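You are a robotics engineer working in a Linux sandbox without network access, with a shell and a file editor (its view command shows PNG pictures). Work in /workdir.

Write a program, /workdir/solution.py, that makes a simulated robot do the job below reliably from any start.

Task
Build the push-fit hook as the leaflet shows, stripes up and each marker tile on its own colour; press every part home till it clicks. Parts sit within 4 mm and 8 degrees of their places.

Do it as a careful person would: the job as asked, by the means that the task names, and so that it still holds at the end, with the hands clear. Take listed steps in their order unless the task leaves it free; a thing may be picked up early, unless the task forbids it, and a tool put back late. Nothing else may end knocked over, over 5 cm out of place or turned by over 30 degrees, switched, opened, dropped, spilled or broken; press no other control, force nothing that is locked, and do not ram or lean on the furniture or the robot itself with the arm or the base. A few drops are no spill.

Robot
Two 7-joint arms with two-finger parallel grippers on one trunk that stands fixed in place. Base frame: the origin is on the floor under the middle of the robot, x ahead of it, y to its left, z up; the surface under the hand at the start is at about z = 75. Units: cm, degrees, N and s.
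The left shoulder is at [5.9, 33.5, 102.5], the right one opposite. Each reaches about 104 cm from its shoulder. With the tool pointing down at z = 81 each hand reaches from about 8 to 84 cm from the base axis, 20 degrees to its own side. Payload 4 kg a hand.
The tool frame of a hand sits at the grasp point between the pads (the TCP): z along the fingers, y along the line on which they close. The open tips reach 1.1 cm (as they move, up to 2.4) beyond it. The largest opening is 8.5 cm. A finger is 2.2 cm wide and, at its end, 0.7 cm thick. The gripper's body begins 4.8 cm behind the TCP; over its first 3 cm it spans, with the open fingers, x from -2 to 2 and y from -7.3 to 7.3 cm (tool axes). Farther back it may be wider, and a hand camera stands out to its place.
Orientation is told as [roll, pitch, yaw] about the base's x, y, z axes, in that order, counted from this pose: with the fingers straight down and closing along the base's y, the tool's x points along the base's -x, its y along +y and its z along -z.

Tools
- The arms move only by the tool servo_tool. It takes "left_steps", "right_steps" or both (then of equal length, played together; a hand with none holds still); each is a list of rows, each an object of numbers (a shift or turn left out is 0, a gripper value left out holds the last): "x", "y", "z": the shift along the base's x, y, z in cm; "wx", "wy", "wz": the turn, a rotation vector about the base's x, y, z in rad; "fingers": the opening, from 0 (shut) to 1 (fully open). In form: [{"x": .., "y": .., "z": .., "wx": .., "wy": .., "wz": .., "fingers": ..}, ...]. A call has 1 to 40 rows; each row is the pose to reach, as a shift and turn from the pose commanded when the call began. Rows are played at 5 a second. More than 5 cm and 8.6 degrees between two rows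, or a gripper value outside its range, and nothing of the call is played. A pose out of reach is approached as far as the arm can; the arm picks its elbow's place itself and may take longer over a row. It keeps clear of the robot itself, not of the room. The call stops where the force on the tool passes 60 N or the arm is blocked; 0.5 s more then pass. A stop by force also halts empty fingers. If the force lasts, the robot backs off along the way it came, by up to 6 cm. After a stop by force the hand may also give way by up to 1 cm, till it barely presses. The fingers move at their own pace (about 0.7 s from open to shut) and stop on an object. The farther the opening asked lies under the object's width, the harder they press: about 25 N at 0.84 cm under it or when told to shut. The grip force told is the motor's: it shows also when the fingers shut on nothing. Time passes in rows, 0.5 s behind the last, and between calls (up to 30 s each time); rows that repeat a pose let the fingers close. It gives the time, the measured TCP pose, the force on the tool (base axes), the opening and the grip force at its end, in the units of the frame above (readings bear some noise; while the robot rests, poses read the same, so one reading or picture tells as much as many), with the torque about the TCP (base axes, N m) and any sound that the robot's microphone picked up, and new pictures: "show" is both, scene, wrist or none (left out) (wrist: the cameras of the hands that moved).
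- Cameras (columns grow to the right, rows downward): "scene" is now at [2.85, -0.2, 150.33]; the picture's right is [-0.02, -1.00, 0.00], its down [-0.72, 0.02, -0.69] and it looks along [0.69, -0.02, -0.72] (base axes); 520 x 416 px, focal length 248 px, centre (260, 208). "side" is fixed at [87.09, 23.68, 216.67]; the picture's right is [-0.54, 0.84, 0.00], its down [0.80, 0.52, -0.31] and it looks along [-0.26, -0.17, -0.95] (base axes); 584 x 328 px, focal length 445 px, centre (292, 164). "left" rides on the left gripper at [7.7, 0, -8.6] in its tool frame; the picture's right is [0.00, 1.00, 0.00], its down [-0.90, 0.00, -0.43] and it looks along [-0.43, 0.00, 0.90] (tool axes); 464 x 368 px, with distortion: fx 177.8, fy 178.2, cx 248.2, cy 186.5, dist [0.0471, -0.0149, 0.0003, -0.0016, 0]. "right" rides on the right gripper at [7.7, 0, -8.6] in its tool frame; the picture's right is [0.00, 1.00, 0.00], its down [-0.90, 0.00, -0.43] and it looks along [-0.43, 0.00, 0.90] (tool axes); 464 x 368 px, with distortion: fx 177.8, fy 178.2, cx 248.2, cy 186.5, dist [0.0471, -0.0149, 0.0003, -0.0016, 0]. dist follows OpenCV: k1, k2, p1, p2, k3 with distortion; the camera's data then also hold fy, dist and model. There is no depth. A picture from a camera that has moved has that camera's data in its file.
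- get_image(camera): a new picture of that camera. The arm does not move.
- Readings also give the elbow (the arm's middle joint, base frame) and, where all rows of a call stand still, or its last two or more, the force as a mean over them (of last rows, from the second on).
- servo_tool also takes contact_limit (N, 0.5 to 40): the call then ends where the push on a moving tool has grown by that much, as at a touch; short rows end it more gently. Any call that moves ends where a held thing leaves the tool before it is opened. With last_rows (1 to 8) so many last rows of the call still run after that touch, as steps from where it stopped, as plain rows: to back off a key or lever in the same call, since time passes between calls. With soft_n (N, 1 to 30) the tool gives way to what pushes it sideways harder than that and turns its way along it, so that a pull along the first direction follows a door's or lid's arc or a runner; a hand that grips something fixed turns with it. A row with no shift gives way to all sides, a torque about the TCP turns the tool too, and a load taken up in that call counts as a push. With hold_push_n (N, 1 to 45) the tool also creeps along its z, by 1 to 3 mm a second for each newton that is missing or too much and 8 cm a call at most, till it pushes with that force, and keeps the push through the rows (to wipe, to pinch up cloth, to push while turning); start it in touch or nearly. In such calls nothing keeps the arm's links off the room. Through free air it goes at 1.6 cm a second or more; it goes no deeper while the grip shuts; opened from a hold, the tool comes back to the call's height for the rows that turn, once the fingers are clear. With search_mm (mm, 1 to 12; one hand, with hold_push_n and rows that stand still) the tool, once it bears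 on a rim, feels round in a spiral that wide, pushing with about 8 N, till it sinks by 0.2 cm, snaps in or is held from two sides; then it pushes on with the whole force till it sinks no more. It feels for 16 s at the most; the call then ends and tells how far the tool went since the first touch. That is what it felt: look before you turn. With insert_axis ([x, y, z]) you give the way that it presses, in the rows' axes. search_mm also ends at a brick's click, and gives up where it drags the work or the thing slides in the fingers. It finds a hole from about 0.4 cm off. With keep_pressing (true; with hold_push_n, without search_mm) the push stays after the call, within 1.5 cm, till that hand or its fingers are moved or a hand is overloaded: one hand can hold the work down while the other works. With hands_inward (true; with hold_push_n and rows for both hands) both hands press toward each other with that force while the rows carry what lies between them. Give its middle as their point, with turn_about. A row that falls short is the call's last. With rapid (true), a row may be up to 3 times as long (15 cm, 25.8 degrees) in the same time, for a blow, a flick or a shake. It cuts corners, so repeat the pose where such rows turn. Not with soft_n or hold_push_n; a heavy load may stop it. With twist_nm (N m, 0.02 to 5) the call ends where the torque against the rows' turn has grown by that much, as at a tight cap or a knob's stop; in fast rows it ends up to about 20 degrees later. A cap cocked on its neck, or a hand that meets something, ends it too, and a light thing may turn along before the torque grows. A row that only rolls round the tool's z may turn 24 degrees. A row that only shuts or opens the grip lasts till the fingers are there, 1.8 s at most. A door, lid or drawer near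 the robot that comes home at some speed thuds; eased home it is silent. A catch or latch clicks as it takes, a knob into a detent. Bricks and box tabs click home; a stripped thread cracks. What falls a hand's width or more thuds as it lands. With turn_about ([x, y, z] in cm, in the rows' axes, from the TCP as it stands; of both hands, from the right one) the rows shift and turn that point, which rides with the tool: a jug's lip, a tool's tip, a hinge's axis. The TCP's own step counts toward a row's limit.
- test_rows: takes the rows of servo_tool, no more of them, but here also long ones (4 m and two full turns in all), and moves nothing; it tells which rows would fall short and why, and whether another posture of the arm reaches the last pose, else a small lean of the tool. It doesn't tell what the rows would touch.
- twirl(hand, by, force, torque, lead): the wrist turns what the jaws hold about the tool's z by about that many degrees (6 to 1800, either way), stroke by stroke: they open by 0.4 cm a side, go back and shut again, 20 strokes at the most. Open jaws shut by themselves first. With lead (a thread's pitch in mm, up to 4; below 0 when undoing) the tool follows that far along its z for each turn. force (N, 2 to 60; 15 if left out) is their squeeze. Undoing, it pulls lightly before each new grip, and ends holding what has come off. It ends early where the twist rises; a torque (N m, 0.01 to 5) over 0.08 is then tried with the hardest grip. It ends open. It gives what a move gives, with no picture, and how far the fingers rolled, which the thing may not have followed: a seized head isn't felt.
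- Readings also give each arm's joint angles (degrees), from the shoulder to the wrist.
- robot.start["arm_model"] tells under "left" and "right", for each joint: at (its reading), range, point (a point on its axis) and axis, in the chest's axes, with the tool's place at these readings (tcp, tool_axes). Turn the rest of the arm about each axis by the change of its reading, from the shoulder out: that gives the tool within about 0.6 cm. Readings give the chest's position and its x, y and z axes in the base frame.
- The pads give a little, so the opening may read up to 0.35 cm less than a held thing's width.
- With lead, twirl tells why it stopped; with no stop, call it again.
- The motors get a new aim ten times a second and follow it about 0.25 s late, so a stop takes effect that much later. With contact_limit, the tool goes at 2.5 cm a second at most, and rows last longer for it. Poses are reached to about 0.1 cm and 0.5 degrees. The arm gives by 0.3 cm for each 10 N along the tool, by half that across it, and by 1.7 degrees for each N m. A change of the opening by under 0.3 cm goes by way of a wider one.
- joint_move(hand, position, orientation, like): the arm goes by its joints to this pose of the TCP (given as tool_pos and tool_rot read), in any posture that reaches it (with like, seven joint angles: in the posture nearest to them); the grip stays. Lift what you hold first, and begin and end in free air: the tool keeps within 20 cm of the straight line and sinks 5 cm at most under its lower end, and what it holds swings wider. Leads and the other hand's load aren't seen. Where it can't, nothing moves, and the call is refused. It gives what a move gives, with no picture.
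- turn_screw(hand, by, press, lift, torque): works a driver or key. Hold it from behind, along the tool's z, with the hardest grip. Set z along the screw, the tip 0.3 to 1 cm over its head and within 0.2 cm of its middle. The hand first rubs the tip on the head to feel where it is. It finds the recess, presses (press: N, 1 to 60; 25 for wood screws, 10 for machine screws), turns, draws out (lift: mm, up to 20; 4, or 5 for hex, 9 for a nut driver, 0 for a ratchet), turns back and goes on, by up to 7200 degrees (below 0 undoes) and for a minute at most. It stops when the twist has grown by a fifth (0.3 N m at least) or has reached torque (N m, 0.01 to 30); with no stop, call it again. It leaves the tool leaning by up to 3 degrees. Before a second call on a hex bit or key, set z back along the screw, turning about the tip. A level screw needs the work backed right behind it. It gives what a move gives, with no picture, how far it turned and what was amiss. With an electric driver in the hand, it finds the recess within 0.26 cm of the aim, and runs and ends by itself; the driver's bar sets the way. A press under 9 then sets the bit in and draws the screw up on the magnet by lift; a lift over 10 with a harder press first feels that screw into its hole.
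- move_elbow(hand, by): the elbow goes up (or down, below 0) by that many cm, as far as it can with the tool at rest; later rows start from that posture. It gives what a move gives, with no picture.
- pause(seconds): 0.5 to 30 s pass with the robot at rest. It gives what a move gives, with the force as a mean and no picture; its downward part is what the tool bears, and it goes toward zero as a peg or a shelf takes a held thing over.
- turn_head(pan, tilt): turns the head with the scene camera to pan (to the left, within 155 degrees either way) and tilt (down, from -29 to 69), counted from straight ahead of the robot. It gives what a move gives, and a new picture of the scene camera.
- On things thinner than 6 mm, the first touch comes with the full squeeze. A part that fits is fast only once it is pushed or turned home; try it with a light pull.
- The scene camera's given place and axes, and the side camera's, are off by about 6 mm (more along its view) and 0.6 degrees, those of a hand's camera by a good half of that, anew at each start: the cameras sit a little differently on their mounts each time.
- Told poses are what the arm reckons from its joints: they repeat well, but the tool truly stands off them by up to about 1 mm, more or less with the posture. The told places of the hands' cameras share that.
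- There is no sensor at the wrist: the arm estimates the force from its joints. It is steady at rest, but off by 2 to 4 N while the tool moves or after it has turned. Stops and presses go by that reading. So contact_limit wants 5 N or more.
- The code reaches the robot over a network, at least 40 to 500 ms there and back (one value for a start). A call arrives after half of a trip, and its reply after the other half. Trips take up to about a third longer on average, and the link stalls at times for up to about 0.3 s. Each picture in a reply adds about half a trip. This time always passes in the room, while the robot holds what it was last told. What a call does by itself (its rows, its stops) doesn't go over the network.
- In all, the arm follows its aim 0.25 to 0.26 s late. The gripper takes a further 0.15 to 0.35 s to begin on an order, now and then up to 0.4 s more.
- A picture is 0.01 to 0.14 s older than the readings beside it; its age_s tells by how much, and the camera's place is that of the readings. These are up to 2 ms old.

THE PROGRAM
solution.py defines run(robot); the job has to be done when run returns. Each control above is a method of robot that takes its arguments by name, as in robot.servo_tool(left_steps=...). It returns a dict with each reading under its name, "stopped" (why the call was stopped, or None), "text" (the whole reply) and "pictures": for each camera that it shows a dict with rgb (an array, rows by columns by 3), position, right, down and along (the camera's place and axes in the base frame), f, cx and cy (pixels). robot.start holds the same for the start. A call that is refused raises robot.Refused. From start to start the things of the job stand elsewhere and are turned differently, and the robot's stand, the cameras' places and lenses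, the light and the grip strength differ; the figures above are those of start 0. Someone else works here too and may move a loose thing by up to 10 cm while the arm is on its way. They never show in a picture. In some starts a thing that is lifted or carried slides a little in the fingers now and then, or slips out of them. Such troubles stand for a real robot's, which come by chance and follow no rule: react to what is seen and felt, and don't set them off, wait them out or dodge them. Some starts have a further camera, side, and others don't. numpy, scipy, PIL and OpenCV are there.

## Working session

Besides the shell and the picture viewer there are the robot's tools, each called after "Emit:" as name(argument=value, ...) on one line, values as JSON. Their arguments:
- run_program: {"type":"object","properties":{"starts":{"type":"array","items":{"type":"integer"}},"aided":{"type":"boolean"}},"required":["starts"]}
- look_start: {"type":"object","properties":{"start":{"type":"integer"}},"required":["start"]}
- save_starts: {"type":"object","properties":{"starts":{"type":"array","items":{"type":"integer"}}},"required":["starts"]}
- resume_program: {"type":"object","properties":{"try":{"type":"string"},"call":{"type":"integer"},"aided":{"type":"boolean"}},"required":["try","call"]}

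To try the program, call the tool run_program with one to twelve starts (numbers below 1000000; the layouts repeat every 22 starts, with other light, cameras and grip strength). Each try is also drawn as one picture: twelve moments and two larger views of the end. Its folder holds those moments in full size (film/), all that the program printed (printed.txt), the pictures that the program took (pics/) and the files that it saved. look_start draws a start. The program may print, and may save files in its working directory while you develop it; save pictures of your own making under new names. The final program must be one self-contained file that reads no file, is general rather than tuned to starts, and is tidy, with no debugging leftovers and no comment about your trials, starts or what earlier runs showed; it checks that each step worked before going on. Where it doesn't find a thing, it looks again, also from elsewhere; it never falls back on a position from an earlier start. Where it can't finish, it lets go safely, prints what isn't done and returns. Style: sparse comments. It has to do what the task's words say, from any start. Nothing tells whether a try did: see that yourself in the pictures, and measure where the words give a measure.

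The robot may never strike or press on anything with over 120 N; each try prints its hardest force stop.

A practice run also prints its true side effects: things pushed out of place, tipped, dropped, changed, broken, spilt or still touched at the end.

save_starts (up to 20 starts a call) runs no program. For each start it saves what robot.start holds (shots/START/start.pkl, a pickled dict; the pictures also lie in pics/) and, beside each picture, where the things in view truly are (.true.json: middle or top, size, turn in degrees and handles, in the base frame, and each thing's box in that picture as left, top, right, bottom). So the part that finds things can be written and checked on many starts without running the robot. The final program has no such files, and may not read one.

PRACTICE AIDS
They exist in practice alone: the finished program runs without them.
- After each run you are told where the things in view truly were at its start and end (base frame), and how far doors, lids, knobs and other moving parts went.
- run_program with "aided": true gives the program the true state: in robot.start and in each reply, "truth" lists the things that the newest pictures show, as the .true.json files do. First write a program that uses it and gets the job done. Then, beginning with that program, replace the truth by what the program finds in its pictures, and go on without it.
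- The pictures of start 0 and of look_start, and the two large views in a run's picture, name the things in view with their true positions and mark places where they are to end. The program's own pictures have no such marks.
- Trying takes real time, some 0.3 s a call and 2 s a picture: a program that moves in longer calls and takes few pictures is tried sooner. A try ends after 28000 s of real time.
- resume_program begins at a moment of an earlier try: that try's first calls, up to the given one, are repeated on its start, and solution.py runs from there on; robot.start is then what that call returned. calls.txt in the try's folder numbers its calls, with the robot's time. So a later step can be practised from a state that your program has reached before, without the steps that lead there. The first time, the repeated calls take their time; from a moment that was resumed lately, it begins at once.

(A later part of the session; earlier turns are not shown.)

```bash
cd /workdir && wc -l src/*.py && cat src/a_geom.py src/b_kit.py
```

```text
   91 src/a_geom.py
  211 src/b_kit.py
  243 src/c_view.py
  254 src/d_find.py
  185 src/e_arms.py
   82 src/f_plan.py
  170 src/g_scene.py
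  133 src/h_look.py
  318 src/i_job.py
 1687 total
"""Builds the push-fit hook flat on the table: one hand holds the work, the other slides each part home."""
import contextlib
import copy
import itertools

import cv2
import numpy as np
from scipy import ndimage
from scipy.spatial import cKDTree
from scipy.spatial.transform import Rotation

TABLE = 75.0
HANDS = ("left", "right")
SIDE = {"left": 1, "right": -1}
OTHER = {"left": "right", "right": "left"}
X, Y, Z = np.eye(3)


class Setback(Exception):
    """A step did not work out."""


# ---------------------------------------------------------------- poses (4 x 4, cm and degrees)

def shift(x=0.0, y=0.0, z=0.0):
    T = np.eye(4)
    T[:3, 3] = x, y, z
    return T


def spin(rotvec):
    T = np.eye(4)
    T[:3, :3] = cv2.Rodrigues(np.array(rotvec, float))[0]
    return T


def turn(axis, degrees):
    return spin(axis * np.radians(degrees))


def inv(T):
    return np.linalg.inv(T)


def apply(T, points):
    return points @ T[:3, :3].T + T[:3, 3]


def unit(v):
    return v / np.maximum(np.linalg.norm(v, axis=-1, keepdims=True), 1e-9)


def wrap(degrees):
    return (degrees + 180) % 360 - 180


def heading(T):
    return np.degrees(np.arctan2(-T[0, 1], T[1, 1]))


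def rotvec_between(A, B):
    return Rotation.from_matrix(B[:3, :3] @ A[:3, :3].T).as_rotvec()


def apart(A, B):
    return np.linalg.norm(A[:3, 3] - B[:3, 3]), np.degrees(np.linalg.norm(rotvec_between(A, B)))


def flat_pose(x, y, z, yaw):
    return shift(x, y, z) @ turn(Z, yaw)


TOOL_DOWN = turn(Y, 180)


def hand_pose(position, yaw=0.0, pitch=0.0):
    return flat_pose(*position, yaw) @ turn(Y, pitch) @ TOOL_DOWN


def at_height(T, z):
    return shift(z=z - T[2, 3]) @ T


def tilt_of(T):
    return np.degrees(np.arccos(np.clip(T[2, 2], -1, 1)))


def blend(A, B, share):
    T = spin(share * rotvec_between(A, B)) @ A
    T[:3, 3] = A[:3, 3] + share * (B[:3, 3] - A[:3, 3])
    return T

# ---------------------------------------------------------------- the kit and the leaflet's hook

HALF = 1.4
PLUG = 2.0
PEG = 1.2
MARKER_CELL = 0.275
TRAY_FLOOR = 0.4
HUES = {"red": (-3, 13), "orange": (23, 10), "yellow": (47, 11), "green": (138, 24),
        "teal": (184, 15), "blue": (221, 16), "purple": (262, 20)}
COLOURS = list(HUES) + ["white", "grey", "black", "slate", "print", "any"]


class Shape:
    """A rigid body as convex solids, coloured surface samples, edge samples and places to pinch it."""

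    def __init__(self, colour, middle=(0, 0, 0), attitudes=(np.eye(4),)):
        self.colour, self.middle = colour, np.array(middle, float)
        self.attitudes = list(attitudes)  # the ways in which it can lie, the upright one first
        self.marker = None
        self.solids = []
        self.pinches = []               # frame with y along the closing line, width, cost
        self.skin = np.zeros((0, 8))    # point, normal, area, colour
        self.edges = np.zeros((0, 14))  # point, tangent, two face normals, bevel, weight as a crease

    def add_edge(self, a, b, n1, n2, bevel=0.0, crease=1.0):
        n = int(np.ceil(np.linalg.norm(b - a) / 0.3))
        points = a + np.outer((np.arange(n) + 1) / (n + 1), b - a)
        rest = np.tile(np.r_[unit(b - a), n1, n2, bevel, crease], (n, 1))
        self.edges = np.vstack([self.edges, np.c_[points, rest]])

    def add_face(self, corner, u, v, normal, colour, pitch, planes):
        nu, nv = (int(np.ceil(np.linalg.norm(w) / pitch)) for w in (u, v))
        i, j = np.mgrid[:nu, :nv].reshape(2, -1) + 0.5
        points = corner + np.outer(i / nu, u) + np.outer(j / nv, v)
        points = points[outside(planes, points) < 1e-6]
        rest = np.r_[normal, np.linalg.norm(np.cross(u, v)) / (nu * nv), COLOURS.index(colour)]
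        self.skin = np.vstack([self.skin, np.c_[points, np.tile(rest, (len(points), 1))]])

    def prism(self, outline, z0, z1, colour, bevel=0.04, pitch=0.2):
        foot = np.c_[outline, np.full(len(outline), z0)]
        sides = np.roll(foot, -1, 0) - foot
        normals, up = unit(np.cross(sides, Z)), Z * (z1 - z0)
        planes = np.vstack([np.c_[normals, -(normals * foot).sum(1)], [0, 0, 1, -z1], [0, 0, -1, z0]])
        self.solids.append((planes, np.vstack([foot, foot + up])))
        for i, (a, side, n) in enumerate(zip(foot, sides, normals)):
            self.add_face(a, side, up, n, colour, pitch, planes)
            self.add_edge(a, a + side, n, -Z, bevel, 0.4)
            self.add_edge(a + up, a + up + side, n, Z, bevel, 0.4)
            self.add_edge(a, a + up, n, normals[i - 1], bevel, 0.3 * (len(foot) == 4))
        size = np.ptp(foot, axis=0)
        self.add_face(foot.min(0), X * size, Y * size, -Z, colour, pitch, planes)
        self.add_face(foot.min(0) + up, X * size, Y * size, Z, colour, pitch, planes)
        return self

    def decal(self, outline, T, colour):
        """Paints a convex outline, given in the xy plane of T, on the surface."""
        corners, normal = apply(T, np.c_[outline, np.zeros(len(outline))]), T[:3, 2]
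        inside = (abs((self.skin[:, :3] - corners[0]) @ normal) < 0.1) & (self.skin[:, 3:6] @ normal > 0.9)
        for a, b in zip(corners, np.roll(corners, -1, 0)):
            inside &= (self.skin[:, :3] - a) @ np.cross(normal, b - a) > 0
            self.add_edge(a, b, normal, normal, 0.0, 0.4 if colour == "any" else 1.0)
        self.skin[inside, 7] = COLOURS.index(colour)
        return self

    def attach(self, other, T):
        def moved(rows, vectors):
            turned = [rows[:, 3 * k:3 * k + 3] @ T[:3, :3].T for k in range(1, vectors + 1)]
            return np.hstack([apply(T, rows[:, :3]), *turned, rows[:, 3 * vectors + 3:]])
        self.solids += other.solids_at(T)
        self.pinches += [(T @ frame, width, cost) for frame, width, cost in other.pinches if abs(frame[2, 1]) < 0.5]
        self.skin = np.vstack([self.skin, moved(other.skin, 1)])
        self.edges = np.vstack([self.edges, moved(other.edges, 3)])
        return self

    def solids_at(self, T):
        back = inv(T)
        return [(planes @ back, apply(T, corners)) for planes, corners in self.solids]

    @property
    def corners(self):
        return np.vstack([corners for _, corners in self.solids])

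    @property
    def balance_point(self):
        return np.average(self.skin[:, :3], axis=0, weights=self.skin[:, 6])

    @property
    def points(self):
        return np.vstack([self.corners, self.edges[::2, :3], self.skin[::17, :3]])


def outside(planes, points):
    """How far the points lie outside a convex solid; negative within it."""
    return (points @ planes[:, :3].T + planes[:, 3]).max(-1)


def block(T, low, high):
    planes = np.r_[np.c_[np.eye(3), -np.array(high)], np.c_[-np.eye(3), low]]
    return planes @ inv(T), apply(T, np.array(list(itertools.product(*zip(low, high))), float))


def rectangle(x0, x1, y0=-HALF, y1=HALF):
    return np.array([[x0, y0], [x1, y0], [x1, y1], [x0, y1]], float)


def square(half):
    return rectangle(-half, half, -half, half)


def circle(x, radius, n=16):
    a = np.arange(n) * 2 * np.pi / n
    return np.c_[x + radius * np.cos(a), radius * np.sin(a)]


ON_END = turn(Y, -90)
BAR_ATTITUDES = [turn(X, angle) for angle in (0, 90, -90, 180)] + [ON_END]


def pinches_along(x0, x1):
    stations = np.linspace(x0, x1, 1 + int(round((x0 - x1) / 1.2)))
    return [(shift(x) @ turn(X, roll), 2 * HALF, 0.0) for x in stations for roll in (0, 90)]


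# A bar's frame lies on its axis at the root of the plug, x along the plug and z up.
def bar(length, colour, paint=None, bevel=0.04):
    shape = Shape(colour, ((PLUG - length) / 2, 0, 0), BAR_ATTITUDES)
    shape.pinches = pinches_along(-1.3, min(-1.3, 1.0 - length))
    if length + PLUG < 7:
        shape.pinches.append((flat_pose((PLUG - length) / 2, 0.35, 0, 90), length + PLUG, 4.0))
    shape.prism(rectangle(-length, 0), -HALF, HALF, paint or colour, bevel)
    shape.prism(rectangle(0, PLUG - 0.03, -1.06, 1.06), -1.06, 1.06, "grey", 0.15)
    return shape.decal(circle(1.0, 0.28, 8), shift(z=1.1), "any")


def with_socket(shape, seat):
    return shape.decal(square(1.14), seat @ turn(Y, -90), "any")


def with_boss(shape, x):
    shape.attitudes += [turn(Y, angle) @ turn(X, 180) for angle in (-30, 30)] + [turn(X, 210)]
    shape.prism(circle(x, 0.91), HALF, 2 * HALF, shape.colour)
    return shape.decal(circle(x, 0.47, 12), shift(z=2 * HALF), "any")


# Each of these gives a shape and the seat of the next part in the chain.
def tube(length, colour):
    shape = bar(length, colour, "white").decal(rectangle(0.2 - length, -0.2, -0.5, 0.5), shift(z=HALF + 0.02), colour)
    return with_socket(shape, shift(-length)), shift(-length)


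def tee(colour):
    return with_socket(with_boss(bar(4.6, colour), -1.2), shift(-4.6)), shift(-4.6)


def elbow(colour, boss):
    shape = bar(4.4, colour).prism(rectangle(-4.4, -1.6, HALF, 3.6), -HALF, HALF, colour)
    seam = (abs(shape.edges[:, 1] - HALF) < 0.01) & (shape.edges[:, 0] < -1.59)
    shape.edges, shape.middle[1] = shape.edges[~seam], 1.1
    shape.pinches = [(shift(-0.2), 2 * HALF, 0.3), (shift(-3.4, 1.1), 5.0, 0.3),
                     (flat_pose(-3.0, 2.8, 0, 90), 2 * HALF, 0.3), (shift(-1.3) @ turn(X, 90), 2 * HALF, 0.0),
                     (shift(-0.5) @ turn(X, 90), 2 * HALF, 0.3), (shift(-3.0, 2.5) @ turn(X, 90), 2 * HALF, 0.3)]
    seat = flat_pose(-3.0, 3.6, 0, -90)
    return with_socket(with_boss(shape, -3.0) if boss else shape, seat), seat


def handle():
    shape = Shape("black", (-5, 0, 0), BAR_ATTITUDES)
    shape.pinches = pinches_along(-1.3, -8.7)
    shape.prism(rectangle(-7.8, 0), -HALF, HALF, "black").prism(rectangle(-10, -7.8), -HALF, HALF, "white")
    for x in np.linspace(-2.9, -7.1, 5):
        shape.decal(rectangle(x - 0.2, x + 0.2, -1.1, 1.1), shift(z=HALF + 0.02), "grey")
    return with_socket(with_socket(shape, turn(Z, 180)), shift(-10)), shift(-10)


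# A tile's frame lies in the middle of its plate, with the peg along -z.
def tile(colour, marker):
    shape = Shape(colour, (0, 0, -0.6), [turn(X, angle) for angle in (0, 24, 48, 90, 180)])
    shape.marker = np.array([int(bit) for bit in marker.replace(" ", "")])
    shape.pinches = [(turn(Z, yaw), 2 * HALF, 0.0) for yaw in (0, 90)]
    shape.prism(square(HALF), -0.6, 0.6, colour, 0.08).prism(circle(0, 0.4, 12), -0.6 - PEG, -0.6, "grey")
    return shape.decal(square(1.07), shift(z=0.61), "any").decal(square(3 * MARKER_CELL), shift(z=0.61), "print")


HANDLE, TIP, CAP = "handle", "orange tip", "grey cap"
CHAIN = {HANDLE: handle(), "orange tube": tube(9.5, "orange"), "red tee": tee("red"),
         "purple tube": tube(7.5, "purple"), "green elbow": elbow("green", True), "teal tube": tube(5.5, "teal"),
         "blue tee": tee("blue"), "black elbow": elbow("black", False), "yellow tube": tube(4.0, "yellow"),
         TIP: (bar(3.0, "orange", bevel=0.4), shift())}
# Each tile's host, its boss there, and its marker as the leaflet shows it from above.
TILES = {"blue tile": ("blue tee", -1.2, "0011 0100 1110 0111"),
         "green tile": ("green elbow", -3.0, "0010 0101 1011 1011"),
         "red tile": ("red tee", -1.2, "0011 1100 0100 1111")}


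def lay_out_kit():
    """Shapes and places in the handle's frame, in the leaflet's order."""
    shapes, places, seat = {}, {}, shift()
    for name, (shape, onward) in CHAIN.items():
        shapes[name], places[name], seat = shape, seat, seat @ onward
    shapes[CAP], places[CAP] = bar(1.8, "grey", bevel=0.4), turn(Z, 180)
    for name, (host, x, marker) in TILES.items():
        shapes[name] = tile(shapes[host].colour, marker)
        places[name] = shift(*apply(places[host], np.array([x, 0, 2 * HALF + 0.6])))
    return shapes, places


SHAPES, PLACES = lay_out_kit()
TRAY = Shape("slate").prism(rectangle(-12, 12, -10.5, 10.5), 0, 1.3, "slate", 0.1, 1.0)
TRAY_RIM = np.vstack([TRAY.edges[TRAY.edges[:, 2] > 1.2][::2, :3] * scale for scale in (1, [0.96, 0.955, 1])])
TRAY_RINGS = np.vstack([np.c_[circle(-9.2, 0.9, 8) + [0, y], np.full(8, 1.8)] for y in (-6, 0, 6)])
```

```bash
cd /workdir && cat src/c_view.py src/d_find.py
```

```text
# ---------------------------------------------------------------- pictures and pose fitting

LENS = np.array([7.7, 0.0, -8.6])


def finger_reach(width):
    return 2.43 - 5.7 * (1 - np.sqrt(1 - ((width / 2 - 0.55) / 5.7) ** 2))


def hand_solids(T, width, play=0.0):
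    """Fingers (with room to open by the play), linkages, palm, body, side box, camera and wrist of a hand."""
    inner, w, tip = width / 2, width / 2 + play, finger_reach(width)
    solids = []
    for S in (T, T @ turn(Z, 180)):
        link = S @ shift(0, 1.27, -8.3) @ turn(X, -np.degrees(np.arcsin((w - 0.55) / 5.7)) - 12)
        solids += [block(S, (-1.1, inner, tip - 1.0), (1.1, w + 0.8, tip)),
                   block(S, (-1.1, inner, tip - 3.9), (1.1, w + 1.35, tip - 1.0)),
                   block(link, (-1.95, -0.7, 0), (1.95, 0.7, 6.3)),
                   block(S, (-1.4, inner + 0.6, tip - 6.5), (1.4, w + 2.9, tip - 3.9)),
                   block(S, (-1.4, 3.0, -9.3), (1.4, 6.2 + w / 4, tip - 6.5))]
    return solids + [block(T, (-3.0, -3.8, -9.6), (3.0, 3.8, -6.6)),
                     block(T, (-3.8, -3.8, -20.0), (3.8, 3.8, -9.6)),
                     block(T, (-5.6, -2.2, -12.0), (-3.0, 2.2, -7.8)),
                     block(T @ shift(*LENS) @ turn(Y, -25.5), (-4.5, -1.6, -2.6), (1.4, 1.6, -0.2)),
                     block(T, (3.5, -4.6, -17.0), (8.3, 4.6, -13.5))]


def ramp(x, zero, one):
    return np.clip((x - zero) / (one - zero), 0, 1)


def sample(image, uv, border=cv2.BORDER_REPLICATE):
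    maps = uv.astype(np.float32).reshape(-1, uv.shape[-2], 2)
    if not maps.size:
        return np.zeros(uv.shape[:-1] + image.shape[2:], np.float32)
    return cv2.remap(image, maps, None, cv2.INTER_LINEAR, borderMode=border).reshape(uv.shape[:-1] + image.shape[2:])


class View:
    """A hand camera's picture. The mount correction is shared by all pictures of that camera."""

    def __init__(self, picture, mount, hands):
        self.told = shift(*picture["position"])
        self.told[:3, :3] = np.c_[picture["right"], picture["down"], picture["along"]]
        self.mount, self.hands = mount, hands
        self.focal = np.array([picture["f"], picture.get("fy", picture["f"])])
        self.centre = np.array([picture["cx"], picture["cy"]])
        self.dist = np.array(picture.get("dist", np.zeros(5)), float)
        rgb = cv2.GaussianBlur(np.asarray(picture["rgb"], np.float32), (0, 0), 0.6)
        self.size = np.array(rgb.shape[1::-1])
        self.rgb = rgb / self.table_colour(rgb)
        self.likeness_cache = None

    @staticmethod
    def table_colour(rgb):
        pixels = rgb[:rgb.shape[0] * 2 // 3:3, ::3].reshape(-1, 3)
        level = pixels.min(1)
        return np.median(pixels[level > 0.8 * np.percentile(level, 93)], axis=0) + 1e-3

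    @property
    def pose(self):
        return self.told @ self.mount

    @property
    def likeness(self):
        """For each of COLOURS, how much each pixel looks like it, from 0 to 1."""
        if self.likeness_cache is None:
            hue, saturation, value = cv2.split(cv2.cvtColor(self.rgb, cv2.COLOR_RGB2HSV))
            smooth = cv2.GaussianBlur(self.rgb, (0, 0), 1.0)
            bluish = (smooth[..., 2] - smooth[..., 0]) / (smooth[..., 2] + 0.03)
            chroma = saturation * value
            vivid = ramp(saturation, 0.1, 0.2) * ramp(chroma, 0.05, 0.11)
            vivid *= ramp(chroma / (cv2.dilate(chroma, np.ones((5, 5))) + 1e-3), 0.25, 0.5)
            maps = {name: vivid * ramp(abs(wrap(hue - middle)), 1.4 * width, 0.8 * width)
                    for name, (middle, width) in HUES.items()}
            maps["blue"] *= np.maximum(ramp(saturation, 0.3, 0.42), ramp(chroma, 0.17, 0.22))
            plain = ramp(chroma, 0.3, 0.18)
            neutral = ramp(bluish * np.minimum(value / 0.3, 1), 0.19, 0.15)
            maps["white"] = plain * ramp(value, 0.35, 0.55) * ramp(bluish, 0.14, 0.08)
            grey = plain * neutral * ramp(value, 0.15, 0.35) * ramp(value, 1.0, 0.85) * ramp(bluish, 0.03, 0.08)
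            black = ramp(chroma, 0.13, 0.08) * neutral * ramp(value, 0.52, 0.36)
            maps["grey"], maps["black"] = np.maximum(grey, 0.7 * black), np.maximum(black, 0.6 * grey)
            maps["slate"] = plain * ramp(value, 0.15, 0.25) * ramp(bluish, 0.14, 0.18)
            maps["print"] = plain
            maps["any"] = np.full_like(value, 0.5)
            self.likeness_cache = np.stack([maps[name] for name in COLOURS]).astype(np.float32)
        return self.likeness_cache

    def project(self, points):
        """Pixel positions; points behind the camera or far outside the picture go off it."""
        local = apply(inv(self.pose), points)
        depth = np.maximum(local[..., 2], 1e-3)
        x, y = np.clip(local[..., 0] / depth, -1.6, 1.6), np.clip(local[..., 1] / depth, -1.3, 1.3)
        k1, k2, p1, p2, k3 = self.dist
        r2 = x * x + y * y
        radial = 1 + r2 * (k1 + r2 * (k2 + r2 * k3))
        bent = np.stack([x * radial + 2 * p1 * x * y + p2 * (r2 + 2 * x * x),
                         y * radial + 2 * p2 * x * y + p1 * (r2 + 2 * y * y)], -1)
        return bent * self.focal + self.centre

    def rays(self, uv):
        K = np.array([[self.focal[0], 0, self.centre[0]], [0, self.focal[1], self.centre[1]], [0, 0, 1]])
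        flat = cv2.undistortPoints(uv.reshape(-1, 1, 2).astype(float), K, self.dist)[:, 0]
        return unit(np.c_[flat, np.ones(len(flat))]) @ self.pose[:3, :3].T

    def open_pixels(self, others=()):
        """1 where neither a hand nor one of the other solids is in the way."""
        v, u = np.mgrid[1:self.size[1]:3, 1:self.size[0]:3]
        seen = self.sees(self.pose[:3, 3] + 90 * self.rays(np.dstack([u, v])), others=others)
        return cv2.resize(seen.reshape(u.shape).astype(np.float32), tuple(map(int, self.size)))

    def sees(self, points, own=(), others=()):
        uv = self.project(points)
        seen = ((uv > 3) & (uv < self.size - 4)).all(-1)
        eye = self.pose[:3, 3]
        rays = unit(points - eye)
        for solids, margin in ((own, -0.03), (others, 0.1), (self.hands, 0.2)):
            for planes, corners in solids:
                middle = corners.mean(0) - eye
                radius = np.linalg.norm(corners[0] - eye - middle) + 1.0
                near = np.flatnonzero(seen & (middle @ middle - (rays @ middle) ** 2 < radius ** 2))
                if len(near):
                    seen[near] = ~crosses(planes, margin, points[near], eye + rays[near])
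        return seen


def crosses(planes, margin, starts, ends):
    """Whether each segment passes through a convex solid grown by the margin."""
    a, b = (p @ planes[:, :3].T + planes[:, 3] - margin for p in (starts, ends))
    t = a / np.where(abs(a - b) < 1e-9, 1e-9, a - b)
    enters, leaves = np.where(a > 0, t, 0).max(1), np.where(b > 0, t, 1).min(1)
    return ~((a > 0) & (b > 0)).any(1) & (enters < leaves)


def visible_edges(view, shape, T, others):
    """Points, tangents and weights, in the shape's frame, of the edges that a view shows."""
    points, tangents, n1, n2 = (shape.edges[:, k:k + 3] for k in (0, 3, 6, 9))
    bevel, crease = shape.edges[:, 12:13], shape.edges[:, 13]
    to_eye = unit(apply(inv(T), view.pose[:3, 3]) - points)
    facing = np.sort(np.c_[(n1 * to_eye).sum(1), (n2 * to_eye).sum(1)], axis=1)
    outline = facing[:, 0] < 0
    weights = np.where(outline, 1.0, crease * ramp(facing[:, 0], 0.1, 0.3)) * (facing[:, 1] > 0)
    # Contact shadows blur the edges that lie on the ground.
    weights *= 0.3 + 0.7 * ramp(apply(T, points)[:, 2] - TABLE, 0.5, 1.0)
    across = unit(np.cross(tangents, to_eye))
    across *= np.sign((across * (n1 + n2)).sum(1, keepdims=True))
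    inset = (n1 + n2) / (1 + (n1 * n2).sum(1, keepdims=True))
    rounded = points + bevel * (np.where(outline[:, None], across, unit(n1 + n2)) - inset)
    keep = np.flatnonzero(weights > 0)
    keep = keep[view.sees(apply(T, points[keep]), shape.solids_at(T), others)]
    return rounded[keep], tangents[keep], weights[keep]


def edge_offsets(view, points, tangents, span):
    """Pixels from each edge point to the picture's edge, that edge's clarity, and pixels per cm of motion."""
    uv = view.project(points)
    jacobian = np.stack([(view.project(points + 0.01 * axis) - uv) / 0.01 for axis in (X, Y, Z)], -1)
    along = unit(np.einsum("nij,nj->ni", jacobian, tangents))
    normal = along[:, ::-1] * [1, -1]
    steps = np.arange(-span - 1, span + 1.01, 0.5)
    line = uv[:, None] + steps[:, None] * normal[:, None]
    profile = sum(sample(view.rgb, line + k * along[:, None]) for k in (-1, 0, 1)) / 3
    slope = np.linalg.norm(profile[:, 2:] - profile[:, :-2], axis=-1)
    before, here, after, steps = slope[:, :-2], slope[:, 1:-1], slope[:, 2:], steps[2:-2]
    merit = (here >= before) * (here > after) * here / (here + 0.08) * np.exp(-(steps / span) ** 2)
    best = np.arange(len(points)), merit.argmax(1)
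    bend = np.minimum(before[best] - 2 * here[best] + after[best], -1e-6)
    offsets = steps[best[1]] + np.clip(0.25 * (before[best] - after[best]) / bend, -0.25, 0.25)
    clarity = ramp(here[best], 0.012, 0.05) * (merit[best] > 0)
    return offsets, clarity, np.einsum("ni,nij->nj", normal, jacobian)


def freedom(shifts, turns, frame=np.eye(4)):
    """A prior's information matrix from the play (cm, degrees) along and about a frame's axes."""
    axes = np.kron(np.eye(2), frame[:3, :3])
    return axes @ np.diag(np.r_[shifts, np.radians(turns)] ** -2.0) @ axes.T


RESTING = freedom((1, 1, 0.002), (0.02, 0.02, 20))
GRIPPED = freedom((1, 1, 0.002), (0.02, 0.02, 0.15))
LOOSE = freedom((1, 1, 0.5), (20, 20, 20))
SPANS = (7, 6, 5, 4, 3, 2, 1.5, 1.5)  # how far edges are sought in each round, in pixels


def fit(bodies, views, spans=SPANS, calibrate=False):
    """Draws bodies (shape, pose, prior, occluders) onto the pictures' edges; gives their poses and edge support.

    With calibrate, the mount that the views share is corrected too.
    """
    poses = [body[1] for body in bodies]
    n = 6 * len(bodies) + 6
    prior, moved = np.zeros((n, n)), np.zeros(n)
    for i, body in enumerate(bodies):
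        prior[6 * i:6 * i + 6, 6 * i:6 * i + 6] = body[2]
    prior[-6:, -6:] = freedom((0.4, 0.4, 0.6), (0.4, 0.4, 0.4))
    edges = {}
    for step, span in enumerate(spans):
        H, g = prior.copy(), -prior @ moved
        found, expected = np.zeros(len(bodies)), np.full(len(bodies), 3.0)
        for (i, (shape, _, _, others)), view in itertools.product(enumerate(bodies), views):
            T, camera = poses[i], view.pose
            if step % 3 == 0:
                edges[i, view] = visible_edges(view, shape, T, others)
            points, tangents, weights = edges[i, view]
            if not len(points):
                continue
            points = apply(T, points)
            offsets, clarity, pull = edge_offsets(view, points, tangents @ T[:3, :3].T, span)
            J = np.zeros((len(points), n))
            J[:, 6 * i:6 * i + 6] = np.c_[pull, np.cross(points - apply(T, shape.middle), pull)]
            if calibrate:
                J[:, -6:] = -np.c_[pull @ camera[:3, :3], np.cross(points - camera[:3, 3], pull) @ camera[:3, :3]]
            w = weights * clarity / (1 + (4.3 * offsets / span ** 2) ** 2) ** 2
            H += J.T @ (J * w[:, None])
            g += J.T @ (w * offsets)
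            found[i] += (weights * clarity * np.exp(-(offsets / 1.1) ** 2)).sum()
            expected[i] += weights.sum()
        change = np.linalg.solve(H, g)
        moved += change
        for i, (shape, *_) in enumerate(bodies):
            middle, twist = apply(poses[i], shape.middle), change[6 * i:6 * i + 6]
            poses[i] = shift(*middle + twist[:3]) @ spin(twist[3:]) @ shift(*-middle) @ poses[i]
        if calibrate:
            views[0].mount[:] = views[0].mount @ shift(*change[-6:-3]) @ spin(change[-3:])
    return poses, found / expected


def facing_skin(view, shape, T, stride):
    """Points, pixel areas and colours of the surface samples that the shape turns to a view."""
    skin, eye = shape.skin[::stride], apply(inv(T), view.pose[:3, 3])
    skin = skin[((eye - skin[:, :3]) * skin[:, 3:6]).sum(1) > 0]
    for planes, _ in shape.solids:
        skin = skin[~crosses(planes, -0.03, skin[:, :3], eye[None])]
    to_eye = eye - skin[:, :3]
    areas = stride * skin[:, 6] * (unit(to_eye) * skin[:, 3:6]).sum(1) * view.focal.prod() / (to_eye ** 2).sum(1)
    return apply(T, skin[:, :3]), areas, skin[:, 7].astype(int)


def look_up(maps, colours, uv):
    u, v = (np.clip(np.rint(uv[..., k]), 0, maps.shape[2 - k] - 1).astype(int) for k in (0, 1))
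    return maps[colours, v, u]


# ---------------------------------------------------------------- finding things

CELL = 0.5
GRID = np.stack(np.meshgrid(np.arange(22, 100, CELL), np.arange(-85, 85, CELL), [TABLE], indexing="ij"), -1)[:, :, 0]
LEAFLET_LEAN = 30.4
# What a pixel counts for a pose if it has the expected colour, and against it if not.
EVIDENCE = {"white": (0.15, 0.6), "grey": (0.5, 0.5), "print": (0.3, 1.0), "any": (0.0, 0.0)}


def disc(radius):
    size = 2 * int(radius / CELL) + 1
    return cv2.getStructuringElement(cv2.MORPH_ELLIPSE, (size, size))


def from_above(views, maps, height, others=()):
    """The mean of the views' maps on the table grid, and each view's share in it."""
    points = GRID + height * Z
    total, shares = 0, []
    for view, values in zip(views, maps):
        uv, to_eye = view.project(points), view.pose[:3, 3] - points
        nearness = 1000 * unit(to_eye)[..., 2] ** 2 / (to_eye ** 2).sum(-1)
        shares.append(sample(view.open_pixels(others), uv, cv2.BORDER_CONSTANT) * nearness)
        total = total + shares[-1] * sample(values, uv)
    return total / (sum(shares) + 0.02), np.array(shares)


def colour_maps(views, colour):
    return [view.likeness[COLOURS.index(colour)] for view in views]


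def peaks(values, count, spacing):
    values = values.copy()
    for _ in range(count):
        index = np.unravel_index(values.argmax(), values.shape)
        yield index, values[index]
        values[np.linalg.norm(GRID - GRID[index], axis=-1) < spacing] = -np.inf


def bare_table(views):
    maps = [ramp(view.rgb.min(-1), 0.55, 0.7) * white for view, white in zip(views, colour_maps(views, "white"))]
    return from_above(views, maps, 0.0)[0]


def find_trays(views):
    slate, table = from_above(views, colour_maps(views, "slate"), 0.8)[0], bare_table(views)
    window = np.moveaxis(np.mgrid[-38:39, -38:39, 1:2], 0, -1)[:, :, 0] * CELL
    yaws, scores = range(0, 180, 2), []
    for yaw in yaws:
        beyond = outside(TRAY.solids_at(turn(Z, yaw))[0][0], window)
        inner, ring = beyond < 0, (beyond > 0) & (beyond < 2)
        scores.append(cv2.filter2D(slate - table, -1, inner / inner.sum()) + cv2.filter2D(table, -1, ring / ring.sum()))
    scores = np.array(scores)
    return [flat_pose(*GRID[i, j], yaws[scores[:, i, j].argmax()])
            for (i, j), score in peaks(scores.max(0), 2, 20) if score > 0.8]


def find_leaflet(views):
    """The pose of the middle of the leaflet's foot and its half width, from print seen in stereo."""
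    sift, features, points = cv2.SIFT_create(contrastThreshold=0.02), [], []
    for view in views:
        grey = np.clip(view.rgb.mean(-1) * 220, 0, 255).astype(np.uint8)
        keys, codes = sift.detectAndCompute(grey, (view.open_pixels() > 0.9).astype(np.uint8))
        if len(keys) > 2:
            features.append((view.pose[:3, 3], view.rays(np.array([key.pt for key in keys])), codes))
    for (a, rays_a, codes_a), (b, rays_b, codes_b) in itertools.combinations(features, 2):
        for match, second in cv2.BFMatcher().knnMatch(codes_a, codes_b, 2):
            if match.distance < 0.8 * second.distance:
                ra, rb = rays_a[match.queryIdx], rays_b[match.trainIdx]
                s, t = np.linalg.lstsq(np.c_[ra, -rb], b - a, rcond=None)[0]
                if 10 < s < 80 and ra @ rb < 0.99 and np.linalg.norm(a + s * ra - b - t * rb) < 0.4:
                    points.append(a + s * ra)
    points = np.reshape([p for p in points if TABLE + 3 < p[2] < TABLE + 27], (-1, 3))
    best, found = 14, None
    for yaw in range(-45, 46):
        local = apply(turn(Z, -yaw), points)
        foot = local[:, 0] - (local[:, 2] - TABLE) * np.tan(np.radians(LEAFLET_LEAN))
        agree = abs(foot[local[:, 2] > TABLE + 6, None] - foot) < 0.7
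        votes = (agree & (local[:, 2] > TABLE + 6)).sum(1)
        if len(votes) and votes.max() > best:
            best, on_it = votes.max(), agree[votes.argmax()]
            across = local[on_it, 1]
            across = across[abs(across - np.median(across)) < 32]
            middle = turn(Z, yaw) @ shift(np.median(foot[on_it]), (across.min() + across.max()) / 2, TABLE)
            found = middle, max(22.0, 42 - np.ptp(across) / 2)
    return found


def floor_at(xy, trays):
    in_tray = any(outside(TRAY.solids_at(tray)[0][0], np.r_[xy[:2], TABLE + 0.6]) < 0 for tray in trays)
    return TABLE + TRAY_FLOOR * in_tray


def resting_pose(shape, attitude, xy, trays=()):
    """The pose with that attitude and its middle above xy, raised off the table or tray as the attitude is."""
    T = shift(*xy[:2]) @ attitude @ shift(*-shape.middle)
    return shift(z=floor_at(xy, trays) + attitude[2, 3] - apply(T, shape.corners)[:, 2].min()) @ T


def likely_poses(shape, ways, views, around, radius, trays, others):
    """For each attitude, the few poses near a point whose colours match best."""
    gain, loss = np.array([EVIDENCE.get(c, (1.0, 1.0)) for c in COLOURS], np.float32).T[..., None, None]
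    evidence = [(ndimage.uniform_filter(view.likeness, (1, 3, 3)) * (gain + loss) - loss) * view.open_pixels(others)
                for view in views]
    steps = np.arange(-radius, radius + 0.01, 0.3)
    spots = np.array([(around[0] + dx, around[1] + dy, TABLE + 2) for dx in steps for dy in steps])
    centre = np.r_[around[:2], TABLE + 2]
    slides = [view.project(spots) - view.project(centre) for view in views]
    stride, found = len(shape.skin) // 350 | 1, []
    for attitude in ways:
        square_on = shape.marker is not None and abs(attitude[2, 2]) > 0.99
        ranked = []
        for yaw in range(0, 90 if square_on else 360, 10):
            T, scores = resting_pose(shape, turn(Z, yaw) @ attitude, centre, trays), 0
            for view, maps, slide in zip(views, evidence, slides):
                points, areas, colours = facing_skin(view, shape, T, stride)
                scores = scores + look_up(maps, colours, view.project(points) + slide[:, None]) @ areas
            ranked.append((scores.max(), yaw, scores.argmax()))
        for _ in range(1 if square_on else 4):
            score, yaw, spot = max(ranked)
            found.append((score, resting_pose(shape, turn(Z, yaw) @ attitude, spots[spot], trays)))
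            ranked = [entry for entry in ranked if abs(wrap(entry[1] - yaw)) > 45]
    found.sort(key=lambda entry: -entry[0])
    return [T for score, T in found[:10] if score >= found[0][0] - 0.6 * abs(found[0][0]) - 20]


def colour_match(shape, T, views, others):
    matched, area = 0.0, 15.0
    for view in views:
        points, areas, colours = facing_skin(view, shape, T, len(shape.skin) // 1500 | 1)
        areas = areas * view.sees(points, others=others) * (colours != COLOURS.index("any"))
        areas *= np.where(colours == COLOURS.index("white"), 0.3, 1.0)
        matched += look_up(view.likeness, colours, view.project(points)) @ areas
        area += areas.sum()
    return matched / area


GOOD_FIT, SURE_FIT = 0.4, 0.63
LEANING = [turn(X, tilt) @ turn(Z, yaw) for tilt, step in ((25, 60), (55, 30), (90, 30), (125, 30), (155, 60))
           for yaw in range(0, 360, step)]


def refine(shape, T, views, others, prior=RESTING, spans=SPANS):
    """The quality, from 0 to 1, and the pose of the best fit near a pose."""
    (T,), (support,) = fit([(shape, T, prior, others)], views, spans)
    body = apply(T, shape.solids[0][1])
    core = np.vstack([body.mean(0) + share * (body - body.mean(0)) for share in (0.2, 0.6)])
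    overlap = sum((outside(planes, core) < -0.2).mean() for planes, _ in others)
    return support * colour_match(shape, T, views, others) * ramp(overlap, 0.2, 0.02), T


def best_of(entries):
    return max(entries, key=lambda entry: entry[0], default=(0.0, None))


def polish(shape, fits, views, others):
    """More fits around the best ones: ribs and inner edges can catch a fit one step off."""
    more = []
    for _, T in sorted(fits, key=lambda entry: -entry[0])[:2]:
        middle = apply(T, shape.middle)
        seeds = [shift(*middle) @ turn(Z, angle) @ shift(*-middle) @ T for angle in (-8, 8)]
        seeds += [T @ shift(step) for step in (-0.8, 0.8) if abs(T[2, 0]) < 0.01]
        more += [refine(shape, seed, views, others) for seed in seeds]
    return fits + more


def find_near(shape, views, around, radius, trays, others):
    """The best fit of a part that lies by itself near a point."""
    ways, fits = shape.attitudes, []
    for group in ([ways[:1], ways[1:]] if shape.marker is None else [ways]):
        if group and best_of(fits)[0] < SURE_FIT:
            seeds = likely_poses(shape, group, views, around, radius, trays, others)
            found = polish(shape, [refine(shape, T, views, others) for T in seeds], views, others)
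            fits += [(quality - 0.02 * (tilt_of(T) > 5), T) for quality, T in found]
    return best_of(fits)


def find_closely(shape, views, around, trays, others):
    """The best fit of a part near a point, also if it leans on something or lies on top of it."""
    def freely(seed):
        quality, T = refine(shape, seed, views, others, LOOSE, np.geomspace(9, 1.5, 14))
        return quality - 0.04, T

    fits = [find_near(shape, views, around, 3.0, trays, others)]
    loose = freely(fits[0][1])
    if apart(loose[1], fits[0][1])[1] > 4 or abs(loose[1][2, 3] - fits[0][1][2, 3]) > 0.35:
        fits.append(loose)
    for group in ([shift(z=2 * HALF) @ way for way in shape.attitudes], LEANING):
        if best_of(fits)[0] < SURE_FIT and len(shape.attitudes) > 1:
            fits += map(freely, likely_poses(shape, group, views, around, 3.0, trays, others))
    return best_of(fits)


def blobs_of(values, size):
    """The map without its lines and areas that are longer than the size."""
    n, lines = int(size / CELL) | 1, []
    for angle in np.radians(range(0, 180, 15)):
        tip = np.rint((n // 2) * np.array([np.cos(angle), np.sin(angle)])).astype(int)
        line = cv2.line(np.zeros((n, n), np.uint8), (n // 2 - tip).tolist(), (n // 2 + tip).tolist(), 1)
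        lines.append(cv2.morphologyEx(cv2.dilate(values, disc(0.5)), cv2.MORPH_OPEN, line))
    return ndimage.gaussian_filter(np.maximum(values - np.max(lines, axis=0), 0), 1.0 / CELL)


def sightings(shape, views, area, trays, others, view_count=3):
    """Fits of a part to the blobs of its colour within an area of the table grid, the best first."""
    halos = [(planes - [0, 0, 0, 0.5], corners) for planes, corners in others]
    values, shares = from_above(views, colour_maps(views, shape.colour), 2.9 if shape.marker is None else 2.0, halos)
    size = min(np.ptp(shape.corners, axis=0).max(), 11)
    blobs, fits = blobs_of(values, size + 4) * area, []
    for (i, j), strength in peaks(blobs, 5, 3.5):
        if strength > max(0.01, 0.15 * blobs.max()) and best_of(fits)[0] < SURE_FIT:
            nearest = [views[k] for k in np.argsort(-shares[:, i, j])[:view_count] if shares[k, i, j] > 0]
            if nearest:
                fits.append(find_near(shape, nearest, GRID[i, j], max(3.0, 0.45 * size), trays, others))
    return sorted((entry for entry in fits if entry[0] > 0.1), key=lambda entry: -entry[0])


def read_marker(shape, T, views, others=()):
    """The tile's pose turned by the quarter turns that its marker shows, or None if it is illegible."""
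    cells = np.array([(MARKER_CELL * (col - 1.5), MARKER_CELL * (1.5 - row), 0.62) for row in range(4) for col in range(4)])
    options = [T @ turn(Z, 90 * k) for k in range(4)]
    best = (0.7, None)
    for view in views:
        if unit(view.pose[:3, 3] - T[:3, 3]) @ T[:3, 2] > 0.4 and view.sees(apply(T, cells), others=others).all():
            for option in options:
                seen = sample(view.rgb, view.project(apply(option, cells))).mean(-1)
                match = unit(seen - seen.mean()) @ unit(shape.marker - shape.marker.mean())
                best = max(best, (match, option), key=lambda entry: entry[0])
    return best[1]


def read_button(shape, T, views):
    """A plain bar's pose, rolled so that its top is the face of the plug that bears the metal button."""
    patch = np.c_[np.vstack([circle(1.0, radius, 8) for radius in (0.1, 0.25, 0.42)]), np.full(24, 1.1)]
    without_shading = np.eye(24) - patch @ np.linalg.pinv(patch)

    def contrast(option):
        points = apply(option, patch)
        seen = [sample(view.rgb, view.project(points)).mean(-1) for view in views
                if unit(view.pose[:3, 3] - points[0]) @ option[:3, 2] > 0.3 and view.sees(points, shape.solids_at(T)).all()]
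        return max(((without_shading @ levels).std() / levels.mean() for levels in seen), default=0.055 + 0.01 * option[2, 2])

    return max((T @ turn(X, roll) for roll in (0, 90, 180, 270)), key=contrast)


def with_marker_cells(shape):
    """A copy of a tile with the edges between its marker's cells, which show from close by."""
    shape, cells = copy.copy(shape), np.pad(shape.marker.reshape(4, 4), 1)
    for row, col in itertools.product(range(5), repeat=2):
        corner = np.array([MARKER_CELL * (col - 2), MARKER_CELL * (2 - row), 0.61])
        for neighbour, along in ((cells[row, col + 1], Y), (cells[row + 1, col], -X)):
            if neighbour != cells[row, col]:
                shape.add_edge(corner, corner + MARKER_CELL * along, Z, Z)
    return shape
```

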